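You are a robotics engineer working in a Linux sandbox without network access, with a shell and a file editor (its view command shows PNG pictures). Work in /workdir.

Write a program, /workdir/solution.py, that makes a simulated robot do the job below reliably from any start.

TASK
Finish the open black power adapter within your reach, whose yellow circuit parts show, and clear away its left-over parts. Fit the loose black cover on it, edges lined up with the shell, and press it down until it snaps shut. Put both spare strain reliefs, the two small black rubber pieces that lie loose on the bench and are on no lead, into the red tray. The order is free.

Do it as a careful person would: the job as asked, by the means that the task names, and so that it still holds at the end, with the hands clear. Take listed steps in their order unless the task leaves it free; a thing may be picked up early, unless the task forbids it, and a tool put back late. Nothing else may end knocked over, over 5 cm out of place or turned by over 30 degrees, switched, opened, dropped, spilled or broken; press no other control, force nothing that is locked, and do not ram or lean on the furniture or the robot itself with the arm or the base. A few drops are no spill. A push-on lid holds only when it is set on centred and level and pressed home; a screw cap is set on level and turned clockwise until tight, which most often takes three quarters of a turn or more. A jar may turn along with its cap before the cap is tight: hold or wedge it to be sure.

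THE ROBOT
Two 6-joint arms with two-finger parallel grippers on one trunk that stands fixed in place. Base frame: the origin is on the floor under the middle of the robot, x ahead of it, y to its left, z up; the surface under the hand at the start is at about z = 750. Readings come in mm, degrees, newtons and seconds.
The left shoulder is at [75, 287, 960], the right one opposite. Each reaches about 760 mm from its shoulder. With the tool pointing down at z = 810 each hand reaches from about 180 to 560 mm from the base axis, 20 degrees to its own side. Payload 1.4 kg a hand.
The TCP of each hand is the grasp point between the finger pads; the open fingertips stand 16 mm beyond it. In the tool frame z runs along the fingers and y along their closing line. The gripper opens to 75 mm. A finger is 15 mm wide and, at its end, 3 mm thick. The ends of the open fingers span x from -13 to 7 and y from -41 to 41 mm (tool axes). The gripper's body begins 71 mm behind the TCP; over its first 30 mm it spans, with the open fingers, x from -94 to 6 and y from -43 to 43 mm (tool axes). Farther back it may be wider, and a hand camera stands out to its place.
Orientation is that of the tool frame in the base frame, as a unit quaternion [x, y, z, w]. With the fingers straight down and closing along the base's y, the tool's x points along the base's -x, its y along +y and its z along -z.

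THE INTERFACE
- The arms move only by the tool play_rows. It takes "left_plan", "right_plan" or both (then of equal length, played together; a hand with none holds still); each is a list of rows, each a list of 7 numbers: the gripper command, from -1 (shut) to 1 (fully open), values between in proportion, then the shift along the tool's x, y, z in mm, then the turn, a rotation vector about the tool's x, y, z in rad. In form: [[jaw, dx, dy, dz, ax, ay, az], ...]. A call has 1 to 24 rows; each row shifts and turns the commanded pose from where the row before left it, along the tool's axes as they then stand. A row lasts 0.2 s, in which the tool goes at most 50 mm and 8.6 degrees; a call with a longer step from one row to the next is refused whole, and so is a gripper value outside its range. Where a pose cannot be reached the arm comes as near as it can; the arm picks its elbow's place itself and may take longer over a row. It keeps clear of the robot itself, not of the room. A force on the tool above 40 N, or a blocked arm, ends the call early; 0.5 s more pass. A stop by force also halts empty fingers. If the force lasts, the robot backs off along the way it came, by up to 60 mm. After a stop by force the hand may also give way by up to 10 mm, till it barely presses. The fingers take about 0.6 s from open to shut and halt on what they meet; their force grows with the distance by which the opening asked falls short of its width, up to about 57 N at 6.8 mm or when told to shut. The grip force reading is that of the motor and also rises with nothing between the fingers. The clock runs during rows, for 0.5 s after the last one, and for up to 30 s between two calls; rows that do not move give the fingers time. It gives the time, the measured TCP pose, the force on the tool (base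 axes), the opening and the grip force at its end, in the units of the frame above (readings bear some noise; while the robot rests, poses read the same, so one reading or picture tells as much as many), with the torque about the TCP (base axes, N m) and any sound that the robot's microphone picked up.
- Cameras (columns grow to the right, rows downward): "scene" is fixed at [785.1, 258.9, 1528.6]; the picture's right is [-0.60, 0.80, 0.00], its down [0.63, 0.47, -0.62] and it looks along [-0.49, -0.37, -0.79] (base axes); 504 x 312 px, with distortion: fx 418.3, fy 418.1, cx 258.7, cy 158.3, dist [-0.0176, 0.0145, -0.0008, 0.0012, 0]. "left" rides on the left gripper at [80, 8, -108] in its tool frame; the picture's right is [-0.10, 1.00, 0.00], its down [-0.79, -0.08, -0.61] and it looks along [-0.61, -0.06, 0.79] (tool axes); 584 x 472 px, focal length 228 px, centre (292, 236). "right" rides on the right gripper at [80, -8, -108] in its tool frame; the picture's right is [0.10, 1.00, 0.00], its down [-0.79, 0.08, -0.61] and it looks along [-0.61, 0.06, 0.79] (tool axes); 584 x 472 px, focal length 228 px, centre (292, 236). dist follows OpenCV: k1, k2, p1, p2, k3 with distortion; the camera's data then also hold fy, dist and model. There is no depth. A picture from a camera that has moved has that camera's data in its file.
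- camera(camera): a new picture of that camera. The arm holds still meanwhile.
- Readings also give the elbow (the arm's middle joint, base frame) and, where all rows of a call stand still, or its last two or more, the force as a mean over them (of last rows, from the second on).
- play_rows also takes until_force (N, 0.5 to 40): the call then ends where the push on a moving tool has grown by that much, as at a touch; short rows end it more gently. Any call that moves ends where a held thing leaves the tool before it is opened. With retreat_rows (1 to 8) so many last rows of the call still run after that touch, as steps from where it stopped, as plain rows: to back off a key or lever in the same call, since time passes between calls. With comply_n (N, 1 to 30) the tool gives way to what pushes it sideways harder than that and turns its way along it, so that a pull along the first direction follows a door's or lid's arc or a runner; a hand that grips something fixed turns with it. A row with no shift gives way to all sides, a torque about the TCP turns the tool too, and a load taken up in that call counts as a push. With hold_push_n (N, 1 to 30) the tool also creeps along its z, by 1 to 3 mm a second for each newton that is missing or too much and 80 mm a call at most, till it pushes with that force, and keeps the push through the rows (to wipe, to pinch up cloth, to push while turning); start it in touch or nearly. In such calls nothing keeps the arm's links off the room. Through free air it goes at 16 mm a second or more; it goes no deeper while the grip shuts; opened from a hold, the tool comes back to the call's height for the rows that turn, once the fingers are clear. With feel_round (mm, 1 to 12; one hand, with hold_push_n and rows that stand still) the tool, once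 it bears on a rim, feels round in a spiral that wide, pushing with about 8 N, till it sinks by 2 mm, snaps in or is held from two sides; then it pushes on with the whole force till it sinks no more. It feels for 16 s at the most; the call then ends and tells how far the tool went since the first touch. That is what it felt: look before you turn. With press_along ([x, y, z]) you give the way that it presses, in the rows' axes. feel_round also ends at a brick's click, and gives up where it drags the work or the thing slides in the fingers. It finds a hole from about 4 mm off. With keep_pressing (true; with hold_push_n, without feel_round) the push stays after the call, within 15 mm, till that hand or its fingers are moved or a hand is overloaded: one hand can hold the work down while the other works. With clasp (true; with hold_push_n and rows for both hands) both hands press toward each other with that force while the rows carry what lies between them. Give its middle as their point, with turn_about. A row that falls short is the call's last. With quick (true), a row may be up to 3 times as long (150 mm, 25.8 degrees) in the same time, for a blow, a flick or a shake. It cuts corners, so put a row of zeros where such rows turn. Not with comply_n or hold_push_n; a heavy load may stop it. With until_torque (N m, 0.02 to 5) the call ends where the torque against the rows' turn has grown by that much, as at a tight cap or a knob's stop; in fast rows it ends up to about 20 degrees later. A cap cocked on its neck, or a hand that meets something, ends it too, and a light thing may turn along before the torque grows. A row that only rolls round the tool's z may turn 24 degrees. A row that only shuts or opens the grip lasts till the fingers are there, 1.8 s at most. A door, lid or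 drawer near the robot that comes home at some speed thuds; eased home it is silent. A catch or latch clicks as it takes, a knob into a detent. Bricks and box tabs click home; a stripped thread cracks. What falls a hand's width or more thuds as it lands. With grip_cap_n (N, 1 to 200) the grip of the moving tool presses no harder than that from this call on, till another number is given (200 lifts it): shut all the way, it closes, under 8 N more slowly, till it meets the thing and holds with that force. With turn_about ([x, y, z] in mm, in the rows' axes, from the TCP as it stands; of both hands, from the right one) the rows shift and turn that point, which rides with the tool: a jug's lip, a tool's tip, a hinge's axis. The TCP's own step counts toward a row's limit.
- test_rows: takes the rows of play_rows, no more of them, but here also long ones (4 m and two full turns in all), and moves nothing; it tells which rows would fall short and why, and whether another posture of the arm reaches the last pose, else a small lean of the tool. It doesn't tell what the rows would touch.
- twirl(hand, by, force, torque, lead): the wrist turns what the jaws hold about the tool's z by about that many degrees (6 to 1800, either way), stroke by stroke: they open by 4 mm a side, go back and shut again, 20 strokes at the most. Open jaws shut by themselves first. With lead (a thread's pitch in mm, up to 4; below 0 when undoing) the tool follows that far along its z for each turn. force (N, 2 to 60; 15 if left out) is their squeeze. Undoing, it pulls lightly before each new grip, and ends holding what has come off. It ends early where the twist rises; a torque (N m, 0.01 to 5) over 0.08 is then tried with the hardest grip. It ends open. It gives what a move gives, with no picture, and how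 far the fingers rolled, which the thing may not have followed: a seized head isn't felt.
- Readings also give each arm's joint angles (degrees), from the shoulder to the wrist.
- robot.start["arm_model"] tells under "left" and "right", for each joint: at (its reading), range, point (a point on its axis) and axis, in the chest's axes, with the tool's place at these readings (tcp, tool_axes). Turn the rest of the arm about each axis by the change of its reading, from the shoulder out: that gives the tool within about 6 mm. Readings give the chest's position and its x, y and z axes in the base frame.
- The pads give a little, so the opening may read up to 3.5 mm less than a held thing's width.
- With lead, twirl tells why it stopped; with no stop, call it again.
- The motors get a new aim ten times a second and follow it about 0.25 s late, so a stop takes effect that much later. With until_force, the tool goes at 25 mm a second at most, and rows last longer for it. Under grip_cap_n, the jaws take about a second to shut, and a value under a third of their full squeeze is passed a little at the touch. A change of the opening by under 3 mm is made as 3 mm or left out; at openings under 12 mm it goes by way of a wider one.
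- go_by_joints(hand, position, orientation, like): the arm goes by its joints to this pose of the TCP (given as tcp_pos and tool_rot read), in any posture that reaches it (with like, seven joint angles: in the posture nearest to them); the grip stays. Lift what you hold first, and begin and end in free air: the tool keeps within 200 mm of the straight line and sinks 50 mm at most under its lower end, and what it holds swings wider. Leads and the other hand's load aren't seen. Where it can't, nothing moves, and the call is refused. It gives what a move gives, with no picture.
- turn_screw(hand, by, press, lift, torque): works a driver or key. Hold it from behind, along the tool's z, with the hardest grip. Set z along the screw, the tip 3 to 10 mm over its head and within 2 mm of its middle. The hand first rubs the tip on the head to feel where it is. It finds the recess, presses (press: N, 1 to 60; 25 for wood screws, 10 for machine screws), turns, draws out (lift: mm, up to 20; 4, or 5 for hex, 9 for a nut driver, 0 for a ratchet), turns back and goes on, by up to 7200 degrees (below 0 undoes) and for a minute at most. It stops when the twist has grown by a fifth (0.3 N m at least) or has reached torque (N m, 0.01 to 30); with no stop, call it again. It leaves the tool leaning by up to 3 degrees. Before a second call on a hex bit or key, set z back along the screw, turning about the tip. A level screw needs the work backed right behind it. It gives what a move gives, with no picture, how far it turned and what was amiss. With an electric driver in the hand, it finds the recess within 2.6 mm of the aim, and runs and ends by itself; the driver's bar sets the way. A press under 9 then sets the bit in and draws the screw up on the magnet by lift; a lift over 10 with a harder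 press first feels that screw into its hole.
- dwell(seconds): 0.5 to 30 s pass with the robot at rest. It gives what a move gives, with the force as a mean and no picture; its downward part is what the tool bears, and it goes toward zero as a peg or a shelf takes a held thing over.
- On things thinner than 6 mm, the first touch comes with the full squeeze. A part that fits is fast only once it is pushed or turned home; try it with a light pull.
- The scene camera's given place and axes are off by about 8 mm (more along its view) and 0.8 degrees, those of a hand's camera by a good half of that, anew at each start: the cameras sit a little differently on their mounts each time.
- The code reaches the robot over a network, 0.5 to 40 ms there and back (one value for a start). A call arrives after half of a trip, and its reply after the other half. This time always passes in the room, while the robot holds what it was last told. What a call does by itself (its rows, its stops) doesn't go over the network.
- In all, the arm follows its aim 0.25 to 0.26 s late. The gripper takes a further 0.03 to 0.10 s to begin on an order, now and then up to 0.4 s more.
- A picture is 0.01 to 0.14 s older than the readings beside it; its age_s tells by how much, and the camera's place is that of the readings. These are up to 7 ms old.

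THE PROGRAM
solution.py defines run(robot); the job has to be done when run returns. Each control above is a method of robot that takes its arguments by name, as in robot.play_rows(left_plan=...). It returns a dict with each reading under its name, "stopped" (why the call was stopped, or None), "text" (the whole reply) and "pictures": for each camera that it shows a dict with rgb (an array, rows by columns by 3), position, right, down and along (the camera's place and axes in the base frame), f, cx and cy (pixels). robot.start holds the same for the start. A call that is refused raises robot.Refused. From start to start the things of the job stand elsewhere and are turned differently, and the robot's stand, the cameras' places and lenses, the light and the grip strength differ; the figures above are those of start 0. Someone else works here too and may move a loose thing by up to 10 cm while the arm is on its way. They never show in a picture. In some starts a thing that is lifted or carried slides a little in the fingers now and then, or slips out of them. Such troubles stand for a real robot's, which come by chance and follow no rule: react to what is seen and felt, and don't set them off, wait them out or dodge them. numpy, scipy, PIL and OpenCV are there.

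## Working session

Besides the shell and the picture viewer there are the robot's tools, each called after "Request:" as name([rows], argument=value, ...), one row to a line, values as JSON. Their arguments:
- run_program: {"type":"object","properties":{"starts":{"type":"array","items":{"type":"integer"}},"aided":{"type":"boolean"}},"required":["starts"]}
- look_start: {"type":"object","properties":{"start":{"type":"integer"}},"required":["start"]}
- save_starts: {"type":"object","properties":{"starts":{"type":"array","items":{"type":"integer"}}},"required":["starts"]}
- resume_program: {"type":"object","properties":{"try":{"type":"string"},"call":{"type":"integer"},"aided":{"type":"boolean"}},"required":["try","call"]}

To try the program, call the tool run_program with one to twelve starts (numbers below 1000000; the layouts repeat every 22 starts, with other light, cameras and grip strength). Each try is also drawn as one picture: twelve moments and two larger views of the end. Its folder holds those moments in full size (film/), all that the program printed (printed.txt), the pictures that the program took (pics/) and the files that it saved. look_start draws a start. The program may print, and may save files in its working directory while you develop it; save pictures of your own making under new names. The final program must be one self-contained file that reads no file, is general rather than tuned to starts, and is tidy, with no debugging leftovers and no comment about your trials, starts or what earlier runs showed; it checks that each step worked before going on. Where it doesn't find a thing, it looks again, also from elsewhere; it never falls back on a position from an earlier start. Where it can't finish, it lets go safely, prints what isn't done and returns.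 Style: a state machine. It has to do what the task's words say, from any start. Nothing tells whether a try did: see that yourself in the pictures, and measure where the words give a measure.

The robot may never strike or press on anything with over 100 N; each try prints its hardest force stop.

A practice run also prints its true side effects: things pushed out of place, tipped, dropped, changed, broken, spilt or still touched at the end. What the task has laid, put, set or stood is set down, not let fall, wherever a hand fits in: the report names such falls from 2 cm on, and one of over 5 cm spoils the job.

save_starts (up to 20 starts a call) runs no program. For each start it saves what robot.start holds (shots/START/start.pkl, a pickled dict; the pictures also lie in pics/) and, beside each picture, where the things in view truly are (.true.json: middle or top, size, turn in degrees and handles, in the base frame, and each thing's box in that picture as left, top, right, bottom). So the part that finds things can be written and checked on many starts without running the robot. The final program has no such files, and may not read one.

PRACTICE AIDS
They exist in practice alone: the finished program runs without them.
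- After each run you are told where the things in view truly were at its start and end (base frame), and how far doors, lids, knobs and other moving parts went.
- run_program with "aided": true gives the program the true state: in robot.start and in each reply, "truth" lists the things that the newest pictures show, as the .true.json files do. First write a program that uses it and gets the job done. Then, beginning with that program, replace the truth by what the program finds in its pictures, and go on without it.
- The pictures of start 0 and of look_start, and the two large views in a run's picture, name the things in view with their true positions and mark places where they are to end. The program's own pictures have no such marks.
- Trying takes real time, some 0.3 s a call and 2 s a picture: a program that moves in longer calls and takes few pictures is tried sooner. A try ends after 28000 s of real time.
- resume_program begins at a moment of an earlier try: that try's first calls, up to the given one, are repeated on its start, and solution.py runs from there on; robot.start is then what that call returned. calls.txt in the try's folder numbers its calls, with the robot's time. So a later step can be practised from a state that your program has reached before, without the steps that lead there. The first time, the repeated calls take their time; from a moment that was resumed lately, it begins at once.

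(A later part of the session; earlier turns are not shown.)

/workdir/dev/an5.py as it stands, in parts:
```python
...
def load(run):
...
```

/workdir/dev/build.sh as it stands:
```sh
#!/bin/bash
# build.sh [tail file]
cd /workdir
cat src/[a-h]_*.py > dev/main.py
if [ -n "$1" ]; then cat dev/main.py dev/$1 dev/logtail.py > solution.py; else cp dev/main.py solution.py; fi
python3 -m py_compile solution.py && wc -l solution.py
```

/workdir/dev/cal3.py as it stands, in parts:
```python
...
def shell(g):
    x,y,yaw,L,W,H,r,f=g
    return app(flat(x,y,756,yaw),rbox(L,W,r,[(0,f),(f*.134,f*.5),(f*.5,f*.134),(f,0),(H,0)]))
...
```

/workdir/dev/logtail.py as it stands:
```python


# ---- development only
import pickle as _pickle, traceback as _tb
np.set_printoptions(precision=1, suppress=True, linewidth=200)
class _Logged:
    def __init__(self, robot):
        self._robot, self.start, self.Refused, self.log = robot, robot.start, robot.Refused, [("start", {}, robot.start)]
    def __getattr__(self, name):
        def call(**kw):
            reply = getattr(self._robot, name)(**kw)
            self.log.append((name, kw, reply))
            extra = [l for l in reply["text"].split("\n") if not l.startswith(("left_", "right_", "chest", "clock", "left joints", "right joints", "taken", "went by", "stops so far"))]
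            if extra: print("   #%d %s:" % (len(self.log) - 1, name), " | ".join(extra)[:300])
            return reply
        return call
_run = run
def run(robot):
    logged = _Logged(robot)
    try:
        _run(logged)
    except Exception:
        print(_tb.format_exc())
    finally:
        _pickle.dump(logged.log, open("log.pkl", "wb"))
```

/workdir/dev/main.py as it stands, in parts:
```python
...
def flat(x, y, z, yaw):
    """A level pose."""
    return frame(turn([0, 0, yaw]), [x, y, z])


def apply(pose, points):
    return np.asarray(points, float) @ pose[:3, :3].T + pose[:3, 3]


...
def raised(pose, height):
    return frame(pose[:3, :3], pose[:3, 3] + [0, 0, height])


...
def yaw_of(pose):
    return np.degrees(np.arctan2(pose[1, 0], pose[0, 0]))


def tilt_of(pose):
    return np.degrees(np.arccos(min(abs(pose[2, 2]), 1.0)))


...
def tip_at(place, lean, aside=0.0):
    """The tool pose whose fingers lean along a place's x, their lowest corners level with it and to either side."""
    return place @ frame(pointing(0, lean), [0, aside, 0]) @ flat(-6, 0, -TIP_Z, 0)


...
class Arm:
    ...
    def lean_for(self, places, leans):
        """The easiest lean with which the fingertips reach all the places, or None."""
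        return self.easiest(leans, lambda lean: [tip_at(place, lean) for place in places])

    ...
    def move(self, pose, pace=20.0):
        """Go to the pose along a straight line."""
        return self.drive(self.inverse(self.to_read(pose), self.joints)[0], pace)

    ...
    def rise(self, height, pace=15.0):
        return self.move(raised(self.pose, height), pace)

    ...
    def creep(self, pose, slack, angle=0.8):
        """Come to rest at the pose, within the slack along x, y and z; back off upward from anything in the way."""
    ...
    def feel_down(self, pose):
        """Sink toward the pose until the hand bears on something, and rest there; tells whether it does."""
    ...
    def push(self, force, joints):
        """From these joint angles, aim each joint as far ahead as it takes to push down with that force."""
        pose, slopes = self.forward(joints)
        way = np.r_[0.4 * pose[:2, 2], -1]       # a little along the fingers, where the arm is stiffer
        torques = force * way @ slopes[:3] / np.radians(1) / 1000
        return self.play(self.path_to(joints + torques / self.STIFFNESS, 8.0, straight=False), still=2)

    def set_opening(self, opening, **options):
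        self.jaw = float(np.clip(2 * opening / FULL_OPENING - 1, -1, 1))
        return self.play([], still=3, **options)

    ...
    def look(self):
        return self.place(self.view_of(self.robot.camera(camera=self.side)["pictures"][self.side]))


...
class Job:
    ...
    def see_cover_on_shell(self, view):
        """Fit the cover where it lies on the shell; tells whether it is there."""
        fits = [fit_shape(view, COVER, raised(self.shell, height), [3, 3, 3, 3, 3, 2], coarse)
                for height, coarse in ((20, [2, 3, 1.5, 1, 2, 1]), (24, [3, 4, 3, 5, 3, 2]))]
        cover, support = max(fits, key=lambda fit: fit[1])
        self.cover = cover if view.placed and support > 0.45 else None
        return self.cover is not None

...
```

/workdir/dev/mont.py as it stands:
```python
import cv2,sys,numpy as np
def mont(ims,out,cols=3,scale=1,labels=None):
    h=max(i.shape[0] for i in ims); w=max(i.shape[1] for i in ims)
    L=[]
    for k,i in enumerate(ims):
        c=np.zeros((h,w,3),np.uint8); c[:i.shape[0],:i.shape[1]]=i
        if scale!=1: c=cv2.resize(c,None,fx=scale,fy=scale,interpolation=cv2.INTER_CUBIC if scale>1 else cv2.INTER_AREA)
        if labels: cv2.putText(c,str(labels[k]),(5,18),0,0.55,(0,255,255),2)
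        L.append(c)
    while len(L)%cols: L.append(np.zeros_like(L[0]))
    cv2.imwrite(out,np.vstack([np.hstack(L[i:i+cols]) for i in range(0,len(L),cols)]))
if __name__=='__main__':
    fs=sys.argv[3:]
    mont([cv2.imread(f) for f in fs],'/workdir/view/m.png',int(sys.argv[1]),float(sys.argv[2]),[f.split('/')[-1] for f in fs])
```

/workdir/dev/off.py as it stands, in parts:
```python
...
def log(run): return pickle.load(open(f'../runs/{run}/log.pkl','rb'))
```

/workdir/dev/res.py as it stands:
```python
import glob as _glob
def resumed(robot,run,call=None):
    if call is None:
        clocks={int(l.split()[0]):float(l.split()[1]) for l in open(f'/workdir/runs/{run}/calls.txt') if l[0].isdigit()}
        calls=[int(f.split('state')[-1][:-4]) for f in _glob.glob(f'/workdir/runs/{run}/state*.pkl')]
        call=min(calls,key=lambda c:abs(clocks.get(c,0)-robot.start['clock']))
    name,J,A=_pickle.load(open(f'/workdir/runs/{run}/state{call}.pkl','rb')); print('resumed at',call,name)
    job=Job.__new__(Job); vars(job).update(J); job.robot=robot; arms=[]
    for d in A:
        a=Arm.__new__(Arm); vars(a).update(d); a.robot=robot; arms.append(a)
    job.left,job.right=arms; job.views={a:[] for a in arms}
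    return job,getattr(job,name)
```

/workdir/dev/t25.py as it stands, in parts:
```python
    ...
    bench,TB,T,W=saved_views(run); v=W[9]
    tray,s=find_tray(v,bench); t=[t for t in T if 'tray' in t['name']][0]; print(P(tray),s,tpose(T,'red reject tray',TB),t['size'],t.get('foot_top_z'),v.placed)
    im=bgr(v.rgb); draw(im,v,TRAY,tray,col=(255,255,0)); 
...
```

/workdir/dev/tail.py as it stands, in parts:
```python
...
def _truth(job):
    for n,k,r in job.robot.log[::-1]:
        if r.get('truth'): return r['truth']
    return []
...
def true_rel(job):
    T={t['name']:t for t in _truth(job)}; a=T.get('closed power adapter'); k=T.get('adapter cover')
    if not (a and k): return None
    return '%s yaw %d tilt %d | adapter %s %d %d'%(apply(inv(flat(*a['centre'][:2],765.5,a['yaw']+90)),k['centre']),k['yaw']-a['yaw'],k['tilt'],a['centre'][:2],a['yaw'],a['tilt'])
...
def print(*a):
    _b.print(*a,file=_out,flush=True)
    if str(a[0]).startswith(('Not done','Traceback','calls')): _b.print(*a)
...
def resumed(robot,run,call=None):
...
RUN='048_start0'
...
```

Request:
resume_program(try="048_start0", call=488, aided=true)

```text
start 0: the program ran to its end; ended at 416 s after 41 calls; force stops 0; side effects: none; picture: runs/050_start0/film.png
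truly, at the start (base frame, mm): closed power adapter middle [489.0, 14.0, 772.0], turned -133.0 degrees; spare strain relief middle [321.0, 74.0, 754.0], turned -130.0 degrees; red reject tray middle [573.0, -148.0, 775.0], turned -135.0 degrees; spare strain relief middle [376.0, -85.0, 760.0], turned 163.0 degrees; white rag middle [220.0, -131.0, 762.0], its own corners [[306.0, -111.0, 760.0], [252.0, -137.0, 753.0], [191.0, -226.0, 758.0], [138.0, -41.0, 742.0]], 49% lying open; strain relief middle [435.0, 41.0, 773.0], turned -133.0 degrees; output lead middle [420.0, 99.0, 756.0]; white rag middle [366.0, -364.0, 764.0], its own corners [[446.0, -328.0, 755.0], [387.0, -353.0, 751.0], [265.0, -423.0, 753.0], [365.0, -242.0, 751.0]], 40% lying open; coiled lead middle [471.0, 180.0, 755.0], turned 47.0 degrees; plug lead middle [496.0, 226.0, 752.0]; adapter cover middle [559.0, 78.0, 765.0], turned -135.0 degrees; barrel plug middle [547.0, 260.0, 755.0], turned -135.0 degrees
truly, at the end (base frame, mm): closed power adapter middle [487.0, 15.0, 772.0], turned -134.0 degrees; spare strain relief middle [321.0, 74.0, 754.0], turned -130.0 degrees; red reject tray middle [573.0, -148.0, 775.0], turned -135.0 degrees; spare strain relief middle [376.0, -85.0, 760.0], turned 163.0 degrees; adapter cover middle [487.0, 15.0, 785.0], turned -134.0 degrees; strain relief middle [434.0, 44.0, 774.0], turned -134.0 degrees; output lead middle [418.0, 100.0, 756.0]; coiled lead middle [471.0, 180.0, 755.0], turned 47.0 degrees; white rag middle [366.0, -364.0, 764.0], its own corners [[446.0, -328.0, 755.0], [387.0, -353.0, 751.0], [265.0, -423.0, 753.0], [365.0, -242.0, 751.0]], 40% lying open; plug lead middle [496.0, 226.0, 752.0]; white rag middle [220.0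, -131.0, 762.0], its own corners [[306.0, -111.0, 760.0], [252.0, -137.0, 753.0], [191.0, -226.0, 758.0], [138.0, -41.0, 742.0]], 49% lying open; aluminium profile middle [707.0, -240.0, 770.0], turned -133.0 degrees
calls 42 pictures 3
```

```bash
cd /workdir; cut -c1-170 runs/049_start0/trace.txt runs/050_start0/trace.txt
```

```text
resumed at 152 grip_cover
  #1 on shell [-0.8 -0.3 21.2  6.4 -1.3  0.3] truth [ 0.6 -2.1 22.5] yaw 0 tilt 7 | adapter [489.0, 14.0] -133 0
  feel True tip z 797.4
  touch lean 21 [ 2.  10.7 40.3] [-0.  -1.4 22.5] yaw -1 tilt 4 | adapter [489.0, 14.0] -133 0
  push 10 True F [-0.8 -0.6  8.8] [] [-0.  -1.4 21.5] yaw -1 tilt 4 | adapter [489.0, 14.0] -133 0
  push 15 True F [-4.5 -1.6 14.4] [] [-0.  -1.4 21.5] yaw -1 tilt 4 | adapter [489.0, 14.0] -133 0
  push 20 True F [-2.7 -0.  17.7] [] [-0.  -1.4 21.5] yaw -1 tilt 4 | adapter [489.0, 14.0] -133 0
  push 25 True F [-4.9 -0.2 23.1] [] [-0.  -1.4 21.5] yaw -1 tilt 4 | adapter [489.0, 14.0] -133 0
  push 29 True F [-3.   0.1 26.3] [] [-0.  -1.4 21.5] yaw -1 tilt 4 | adapter [489.0, 14.0] -133 0
  #37 on shell [ 2.2  0.7 21.3  4.3 -1.  -0.7] truth [ 0.6 -2.1 22.5] yaw -1 tilt 4 | adapter [489.0, 14.0] -133 0
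  feel True tip z 797.6
  touch lean 21 [ 2.7 11.7 40.3] [ 0.6 -2.1 22.5] yaw -1 tilt 3 | adapter [489.0, 14.0] -133 0
  push 10 True F [3.7 1.6 9.7] [] [ 0.6 -2.1 21.5] yaw -2 tilt 4 | adapter [489.0, 14.0] -133 0
  push 15 True F [-3.4 -1.  13.2] [] [-0.  -1.4 21.5] yaw -2 tilt 4 | adapter [489.0, 13.0] -133 0
  push 20 True F [ 0.1  0.4 19.2] [] [-0.  -1.4 21.5] yaw -2 tilt 4 | adapter [489.0, 13.0] -133 0
  push 25 True F [-3.5 -1.2 22.3] [] [-0.  -1.4 21.5] yaw -2 tilt 4 | adapter [489.0, 13.0] -133 0
  push 29 True F [-0.6  0.1 26.3] [] [-0.  -1.4 21.5] yaw -2 tilt 4 | adapter [489.0, 13.0] -133 0
  #74 on shell [ 2.5 -0.9 21.2  0.3 -2.  -1.5] truth [ 0.6 -2.1 22.5] yaw -1 tilt 2 | adapter [489.0, 13.0] -133 0
calls 75 pictures 5
resumed at 488 check_cover
  #1 on shell [ 0.7 -0.1 21.  -5.8 -1.6 -0.1] truth [ 0.7  2.1 21.5] yaw 0 tilt 6 | adapter [486.0, 15.0] -134 0
  feel True tip z 799.1
  touch lean 21 [  2.8 -11.2  41.2] [-0.   0.  20.5] yaw 0 tilt 3 | adapter [487.0, 15.0] -134 0
  push 10 True F [-3.5 -0.5  6.5] [] [-0.7 -0.7 20.5] yaw 0 tilt 2 | adapter [487.0, 15.0] -134 0
  push 15 True F [ 1.4  0.2 12.7] [] [-0.   0.  19.5] yaw 0 tilt 1 | adapter [487.0, 15.0] -134 0
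  push 20 True F [-2.3  0.  17. ] [] [-0.   0.  19.5] yaw 0 tilt 1 | adapter [487.0, 15.0] -134 0
  push 25 True F [-4.  -0.4 21.7] [] [ 0.7 -0.7 19.5] yaw 0 tilt 1 | adapter [487.0, 15.0] -134 0
   #36 play_rows: heard: snap
  push 29 True F [-2.  -0.6 25.5] ['snap'] [-0.   0.  18.5] yaw 0 tilt 0 | adapter [487.0, 15.0] -134 0
   #38 play_rows: heard: pop
  #41 on shell [ 1.4 -1.2 18.5 -0.9  0.  -0.1] truth [-0.   0.  19.5] yaw 0 tilt 1 | adapter [487.0, 15.0] -134 0
calls 42 pictures 3
```

```bash
cd /workdir/dev; cat > t51.py <<'EOF'
from off import *
for run in sys.argv[1:]:
    L=log(run); last=None; print(run)
    for i,(n,k,r) in enumerate(L):
        T={t['name']:t for t in r.get('truth',[])}; a=T.get('closed power adapter'); w=T.get('output wire')
        if n=='camera' and a and w:
            c=apply(inv(flat(*a['centre'][:2],756,a['yaw']+90)),w['corners'])
            if last is None or abs(c-last).max()>2.5: print('  ',i,np.int32(c.round()).tolist()); last=c
print(w)
EOF
python3 t51.py 048_start0 048_start9 043_start7 043_start2| cut -c1-200
```

```text
048_start0
   7 [[-33, -25, 19], [-31, -15, 9], [-48, -16, 17], [-39, -28, 22]]
   36 [[-31, -15, 9], [-34, -9, 22], [-48, -16, 17], [-48, -16, 17]]
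048_start9
   7 [[-32, -24, 19], [-30, -15, 9], [-48, -16, 17], [-39, -28, 22]]
   49 [[-32, -22, 18], [-30, -15, 9], [-47, -17, 17], [-41, -25, 17]]
   76 [[-34, -22, 11], [-30, -15, 9], [-48, -16, 17], [-42, -24, 10]]
043_start7
   9 [[-33, -24, 19], [-32, -14, 9], [-48, -16, 17], [-40, -28, 22]]
   41 [[-32, -14, 9], [-34, -9, 22], [-48, -16, 17], [-48, -16, 17]]
043_start2
   9 [[-33, -25, 19], [-31, -15, 9], [-48, -16, 17], [-39, -28, 22]]
   44 [[-31, -15, 9], [-34, -9, 22], [-48, -16, 17], [-48, -16, 17]]
None
```

```bash
cd /workdir/dev; cat > t52.py <<'EOF'
from off import *
for run in sys.argv[1:]:
    L=log(run); last=None; print(run); out=[]
    for i,(n,k,r) in enumerate(L):
        T={t['name']:t for t in r.get('truth',[])}; a=T.get('closed power adapter'); w=T.get('strain relief')
        if n=='camera' and a and w:
            c=np.r_[apply(inv(flat(*a['centre'][:2],756,a['yaw']+90)),w['centre']),w['tilt'],w['yaw']-a['yaw'],np.array(w['foot_top_z'])-756]
            if last is None or abs(c-last).max()>1.8: out.append('%d:%s'%(i,np.int32(c.round()).tolist())); last=c
    print('  '.join(out).replace(', ',','))
EOF
python3 t52.py 048_start0 050_start0 049_start0 047_start7 043_start7 048_start9| cut -c1-1200; python3 - <<'EOF'
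import pickle
L=pickle.load(open('/workdir/runs/050_start0/log.pkl','rb'))
for i in (36,38): print([l for l in L[i][2]['text'].split('\n') if 'heard' in l or 'force' in l], L[i][2].get('heard'), len(L[i][1]['left_plan']))
EOF
```

```text
048_start0
7:[-58,-17,17,0,0,13,22]  335:[-57,-15,18,0,0,13,22]  371:[-58,-15,18,0,2,13,22]
050_start0
1:[-58,-15,18,0,2,13,22]  27:[-58,-16,19,9,0,12,25]  29:[-58,-16,17,7,0,12,23]  31:[-58,-16,17,5,0,12,22]  37:[-58,-16,16,13,0,11,22]  41:[-58,-16,18,6,0,12,23]
049_start0
1:[-58,-17,17,0,0,13,22]  25:[-57,-16,17,3,0,12,22]  31:[-57,-16,17,5,0,12,22]  37:[-57,-16,17,1,0,13,22]  62:[-57,-16,17,3,0,12,22]  70:[-58,-16,17,5,0,12,23]  74:[-58,-16,17,0,0,13,22]
047_start7
1:[-58,-16,17,0,0,13,22]
043_start7
9:[-59,-16,17,0,0,13,22]  134:[-58,-17,18,0,2,13,22]  592:[-58,-17,18,2,4,13,23]  597:[-58,-17,17,0,4,13,22]
048_start9
7:[-57,-16,17,0,0,13,22]  203:[-58,-17,18,0,2,13,22]  239:[-58,-15,18,1,-6,13,22]
['left_ft_force: [-1.8, 1.0, 25.5]', 'left_mean force: [-1.76, 1.23, 25.4]', 'left_gripper_force: 22.8', 'right_ft_force: [-0.4, 0.5, 0.2]', 'right_mean force: [0.04, 0.28, -0.02]', 'right_gripper_force: 0.1', 'heard: snap'] snap 5
['left_ft_force: [-3.5, 1.1, -1.6]', 'left_mean force: [-2.74, 2.03, -0.7]', 'left_gripper_force: 22.6', 'right_ft_force: [0.0, -0.1, 0.0]', 'right_mean force: [-0.1, 0.27, 0.24]', 'right_gripper_force: 0.0', 'heard: pop'] pop 18
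```

```bash
cd /workdir/dev; cat > x23.py <<'EOF'
def rel(job):
    T={t['name']:t for t in _truth(job)}; w=T.get('strain relief'); return w and (w['tilt'],w['foot_top_z'])
def square(job):
    arm=job.left; lean=tilt_of(arm.pose)
    at=lambda z: tip_at(job.shell@flat(-3,0,z,0),lean)
    arm.set_opening(75); arm.move(at(24),8); arm.creep(at(7),[3,1.2,1.5],1.2)
    arm.set_opening(0,grip_cap_n=25); robot=job.robot; robot.camera(camera='left'); print('  squeezed',true_rel(job),rel(job))
    arm.set_opening(75,grip_cap_n=25); robot.camera(camera='left'); print('  opened',true_rel(job),rel(job))
    arm.rise(50,10); job.see_cover_on_shell(arm.look())
def _run0(robot):
    job,_=resumed(robot,RUN); job.see_cover_on_shell(job.left.look()); arm=job.left
    job.shell[1,3]=job.cover[1,3]
    square(job)
    for k in range(2):
        arm.sounds.clear()
        mid=job.cover@flat(1,0,19,0); mid=flat(*mid[:3,3],yaw_of(job.cover)); lean=arm.lean_for([mid],range(9,41,3))
        arm.set_opening(0,grip_cap_n=20); arm.move(tip_at(raised(mid,18),lean)); arm.creep(tip_at(raised(mid,8),lean),[1.5,1.5,2.5],2)
        arm.feel_down(tip_at(raised(mid,-12),lean)); touch=arm.joints; arm.look(); print('  touch lean',lean,apply(inv(job.shell)@arm.pose,[6,0,16]),true_rel(job))
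        for f in (10,20,25,29):
            r=arm.push(f,touch); robot.camera(camera='left')
            print('  push',f,r,'F',arm.force,arm.sounds,true_rel(job),rel(job))
            if not r or arm.sounds: break
        arm.push(0,touch); arm.rise(35); arm.set_opening(75); job.see_cover_on_shell(arm.look())
        if arm.sounds[-1:]==['snap']: break
EOF
(cat trace.py res.py; echo "RUN='048_start0'"; cat x23.py) > tail.py; ./build.sh tail.py
```

```text
1658 solution.py
```

Request:
resume_program(try="048_start0", call=151, aided=true)

```text
start 0: the program ran to its end; ended at 170 s after 52 calls; force stops 0; side effects: none; picture: runs/051_start0/film.png
truly, at the start (base frame, mm): closed power adapter middle [489.0, 14.0, 772.0], turned -133.0 degrees; spare strain relief middle [321.0, 74.0, 754.0], turned -130.0 degrees; red reject tray middle [573.0, -148.0, 775.0], turned -135.0 degrees; spare strain relief middle [376.0, -85.0, 760.0], turned 163.0 degrees; white rag middle [220.0, -131.0, 762.0], its own corners [[306.0, -111.0, 760.0], [252.0, -137.0, 753.0], [191.0, -226.0, 758.0], [138.0, -41.0, 742.0]], 49% lying open; strain relief middle [435.0, 41.0, 773.0], turned -133.0 degrees; output lead middle [420.0, 99.0, 756.0]; white rag middle [366.0, -364.0, 764.0], its own corners [[446.0, -328.0, 755.0], [387.0, -353.0, 751.0], [265.0, -423.0, 753.0], [365.0, -242.0, 751.0]], 40% lying open; coiled lead middle [471.0, 180.0, 755.0], turned 47.0 degrees; plug lead middle [496.0, 226.0, 752.0]; adapter cover middle [559.0, 78.0, 765.0], turned -135.0 degrees; barrel plug middle [547.0, 260.0, 755.0], turned -135.0 degrees
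truly, at the end (base frame, mm): closed power adapter middle [488.0, 13.0, 772.0], turned -132.0 degrees; spare strain relief middle [321.0, 74.0, 754.0], turned -130.0 degrees; red reject tray middle [573.0, -148.0, 775.0], turned -135.0 degrees; spare strain relief middle [376.0, -85.0, 760.0], turned 163.0 degrees; adapter cover middle [488.0, 13.0, 784.0], turned -132.0 degrees; strain relief middle [435.0, 40.0, 773.0], turned -134.0 degrees; output lead middle [420.0, 98.0, 756.0]; coiled lead middle [471.0, 180.0, 755.0], turned 47.0 degrees; white rag middle [366.0, -364.0, 764.0], its own corners [[446.0, -328.0, 755.0], [387.0, -353.0, 751.0], [265.0, -423.0, 753.0], [365.0, -242.0, 751.0]], 40% lying open; plug lead middle [496.0, 226.0, 752.0]; barrel plug middle [547.0, 260.0, 755.0], turned -135.0 degrees; white rag middle [220.0, -131.0, 762.0], its own corners [[306.0, -111.0, 760.0], [252.0, -137.0, 753.0], [191.0, -226.0, 758.0], [138.0, -41.0, 742.0]], 49% lying open; aluminium profile middle [707.0, -240.0, 770.0], turned -133.0 degrees
calls 53 pictures 4
```

Request:
resume_program(try="048_start0", call=488, aided=true)

```text
start 0: the program ran to its end; ended at 436 s after 65 calls; force stops 0; side effects: none; picture: runs/052_start0/film.png
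truly, at the start (base frame, mm): closed power adapter middle [489.0, 14.0, 772.0], turned -133.0 degrees; spare strain relief middle [321.0, 74.0, 754.0], turned -130.0 degrees; red reject tray middle [573.0, -148.0, 775.0], turned -135.0 degrees; spare strain relief middle [376.0, -85.0, 760.0], turned 163.0 degrees; white rag middle [220.0, -131.0, 762.0], its own corners [[306.0, -111.0, 760.0], [252.0, -137.0, 753.0], [191.0, -226.0, 758.0], [138.0, -41.0, 742.0]], 49% lying open; strain relief middle [435.0, 41.0, 773.0], turned -133.0 degrees; output lead middle [420.0, 99.0, 756.0]; white rag middle [366.0, -364.0, 764.0], its own corners [[446.0, -328.0, 755.0], [387.0, -353.0, 751.0], [265.0, -423.0, 753.0], [365.0, -242.0, 751.0]], 40% lying open; coiled lead middle [471.0, 180.0, 755.0], turned 47.0 degrees; plug lead middle [496.0, 226.0, 752.0]; adapter cover middle [559.0, 78.0, 765.0], turned -135.0 degrees; barrel plug middle [547.0, 260.0, 755.0], turned -135.0 degrees
truly, at the end (base frame, mm): closed power adapter middle [488.0, 15.0, 772.0], turned -134.0 degrees; spare strain relief middle [321.0, 74.0, 754.0], turned -130.0 degrees; red reject tray middle [573.0, -148.0, 775.0], turned -135.0 degrees; spare strain relief middle [376.0, -85.0, 760.0], turned 163.0 degrees; adapter cover middle [488.0, 15.0, 784.0], turned -134.0 degrees; strain relief middle [435.0, 44.0, 773.0], turned -131.0 degrees; output lead middle [418.0, 100.0, 756.0]; coiled lead middle [471.0, 180.0, 755.0], turned 47.0 degrees; white rag middle [366.0, -364.0, 764.0], its own corners [[446.0, -328.0, 755.0], [387.0, -353.0, 751.0], [265.0, -423.0, 753.0], [365.0, -242.0, 751.0]], 40% lying open; plug lead middle [496.0, 226.0, 752.0]; barrel plug middle [547.0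, 260.0, 755.0], turned -135.0 degrees; white rag middle [220.0, -131.0, 762.0], its own corners [[306.0, -111.0, 760.0], [252.0, -137.0, 753.0], [191.0, -226.0, 758.0], [138.0, -41.0, 742.0]], 49% lying open; aluminium profile middle [707.0, -240.0, 770.0], turned -133.0 degrees
calls 66 pictures 4
```

```bash
cd /workdir; cut -c1-170 runs/051_start0/trace.txt runs/052_start0/trace.txt
```

```text
resumed at 152 grip_cover
  #1 on shell [-0.4 -0.4 21.   6.  -1.3  0.2] truth [ 0.6 -2.1 22.5] yaw 0 tilt 7 | adapter [489.0, 14.0] -133 0
  grip 58.2
  squeezed [-0.1 -1.4 21.5] yaw -1 tilt 5 | adapter [488.0, 13.0] -132 0 (2, [768.0, 779.0])
  opened [-0.   0.  19.5] yaw 0 tilt 0 | adapter [488.0, 13.0] -132 0 (1, [768.0, 779.0])
  #25 on shell [ 0.5 -0.3 18.6 -0.2  0.1  0.4] truth [-0.   0.  19.5] yaw 0 tilt 0 | adapter [488.0, 13.0] -132 0
  feel True tip z 794.8
  touch lean 21 [ 2.9 -0.2 37.9] [-0.   0.  19.5] yaw 0 tilt 0 | adapter [488.0, 13.0] -132 0
  push 10 True F [1.3 0.2 9.5] [] [-0.   0.  19.5] yaw 0 tilt 0 | adapter [488.0, 13.0] -132 0 (0, [769.0, 778.0])
   #47 play_rows: heard: snap
  push 20 True F [ 1.5  0.9 19.4] ['snap'] [-0.   0.  18.5] yaw 0 tilt 0 | adapter [488.0, 13.0] -132 0 (1, [769.0, 778.0])
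  #52 on shell [ 1.9 -0.  17.3 -1.3 -0.2  0.4] truth [-0.   0.  18.5] yaw 0 tilt 0 | adapter [488.0, 13.0] -132 0
calls 53 pictures 4
resumed at 488 check_cover
  #1 on shell [ 0.8 -0.  21.  -5.5 -1.5 -0.1] truth [ 0.7  2.1 21.5] yaw 0 tilt 6 | adapter [486.0, 15.0] -134 0
  grip 57.8
  squeezed [ 0.7  0.7 19.5] yaw 0 tilt 0 | adapter [487.0, 15.0] -134 0 (0, [769.0, 778.0])
  opened [ 0.7  0.7 19.5] yaw 0 tilt 0 | adapter [487.0, 15.0] -134 0 (0, [769.0, 778.0])
  #28 on shell [ 0.9 -0.5 18.7 -0.1  0.2  0.1] truth [ 0.7  0.7 19.5] yaw 0 tilt 0 | adapter [487.0, 15.0] -134 0
  feel True tip z 795.6
  touch lean 21 [ 3.4  1.2 38. ] [ 0.7  0.7 19.5] yaw 0 tilt 0 | adapter [487.0, 15.0] -134 0
  push 10 True F [-2.1 -0.9  9.8] [] [ 0.7  0.7 19.5] yaw 0 tilt 0 | adapter [487.0, 15.0] -134 0 (0, [769.0, 778.0])
   #60 play_rows: heard: snap
  push 20 True F [-3.7 -1.3 17.7] ['snap'] [-0.   0.  18.5] yaw 0 tilt 0 | adapter [488.0, 15.0] -134 0 (0, [769.0, 778.0])
  #65 on shell [ 2.   0.2 17.1 -0.1  0.   0. ] truth [-0.   0.  18.5] yaw 0 tilt 0 | adapter [488.0, 15.0] -134 0
calls 66 pictures 4
```

```bash
cd /workdir; ls; ls dev | head -100; wc -l src/*; cat dev/build.sh; cat dev/x23.py
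```

```text
__pycache__
dev
pics
runs
shots
solution.py
src
start0
view
A.pkl
D.pkl
__pycache__
an1.py
an2.py
an3.py
an4.py
an5.py
an6.py
an7.py
an8.py
build.sh
cal1.pkl
cal1.py
cal2.pkl
cal2.py
cal3.py
cal4.pkl
cal4.py
cmdtrack.py
e1.py
ed.py
kin.py
lead.py
lead2.py
lib0.py
logtail.py
main.py
mont.py
off.py
plot.py
rect.py
rel.py
res.py
show.py
src_old1
src_old2
starts.pkl
t1.py
t10.py
t11.py
t12.py
t13.py
t14.py
t15.py
t16.py
t17.py
t18.py
t19.py
t2.py
t20.py
t21.py
t22.py
t23.py
t24.py
t25.py
t26.py
t27.py
t28.py
t29.py
t3.py
t30.py
t31.py
t32.py
t33.py
t34.py
t35.py
t36.py
t37.py
t38.py
t39.py
t4.py
t40.py
t41.py
t42.py
t43.py
t44.py
t45.py
t46.py
t47.py
t48.py
t49.py
t5.py
t50.py
t51.py
t52.py
t6.py
t7.py
t8.py
t9.py
tail.py
tr.sh
trace.py
v13.pkl
v14.pkl
vis.py
x1.py
x10.py
x11.py
x12.py
  167 src/a_base.py
  352 src/b_vision.py
  292 src/c_arm.py
  117 src/d_things.py
  155 src/e_reliefs.py
  423 src/f_job.py
 1506 total
#!/bin/bash
# build.sh [tail file]
cd /workdir
cat src/[a-h]_*.py > dev/main.py
if [ -n "$1" ]; then cat dev/main.py dev/$1 dev/logtail.py > solution.py; else cp dev/main.py solution.py; fi
python3 -m py_compile solution.py && wc -l solution.py
def rel(job):
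    T={t['name']:t for t in _truth(job)}; w=T.get('strain relief'); return w and (w['tilt'],w['foot_top_z'])
def square(job):
    arm=job.left; lean=tilt_of(arm.pose)
    at=lambda z: tip_at(job.shell@flat(-3,0,z,0),lean)
    arm.set_opening(75); arm.move(at(24),8); arm.creep(at(7),[3,1.2,1.5],1.2)
    arm.set_opening(0,grip_cap_n=25); robot=job.robot; robot.camera(camera='left'); print('  squeezed',true_rel(job),rel(job))
    arm.set_opening(75,grip_cap_n=25); robot.camera(camera='left'); print('  opened',true_rel(job),rel(job))
    arm.rise(50,10); job.see_cover_on_shell(arm.look())
def _run0(robot):
    job,_=resumed(robot,RUN); job.see_cover_on_shell(job.left.look()); arm=job.left
    job.shell[1,3]=job.cover[1,3]
    square(job)
    for k in range(2):
        arm.sounds.clear()
        mid=job.cover@flat(1,0,19,0); mid=flat(*mid[:3,3],yaw_of(job.cover)); lean=arm.lean_for([mid],range(9,41,3))
        arm.set_opening(0,grip_cap_n=20); arm.move(tip_at(raised(mid,18),lean)); arm.creep(tip_at(raised(mid,8),lean),[1.5,1.5,2.5],2)
        arm.feel_down(tip_at(raised(mid,-12),lean)); touch=arm.joints; arm.look(); print('  touch lean',lean,apply(inv(job.shell)@arm.pose,[6,0,16]),true_rel(job))
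        for f in (10,20,25,29):
            r=arm.push(f,touch); robot.camera(camera='left')
            print('  push',f,r,'F',arm.force,arm.sounds,true_rel(job),rel(job))
            if not r or arm.sounds: break
        arm.push(0,touch); arm.rise(35); arm.set_opening(75); job.see_cover_on_shell(arm.look())
        if arm.sounds[-1:]==['snap']: break
```

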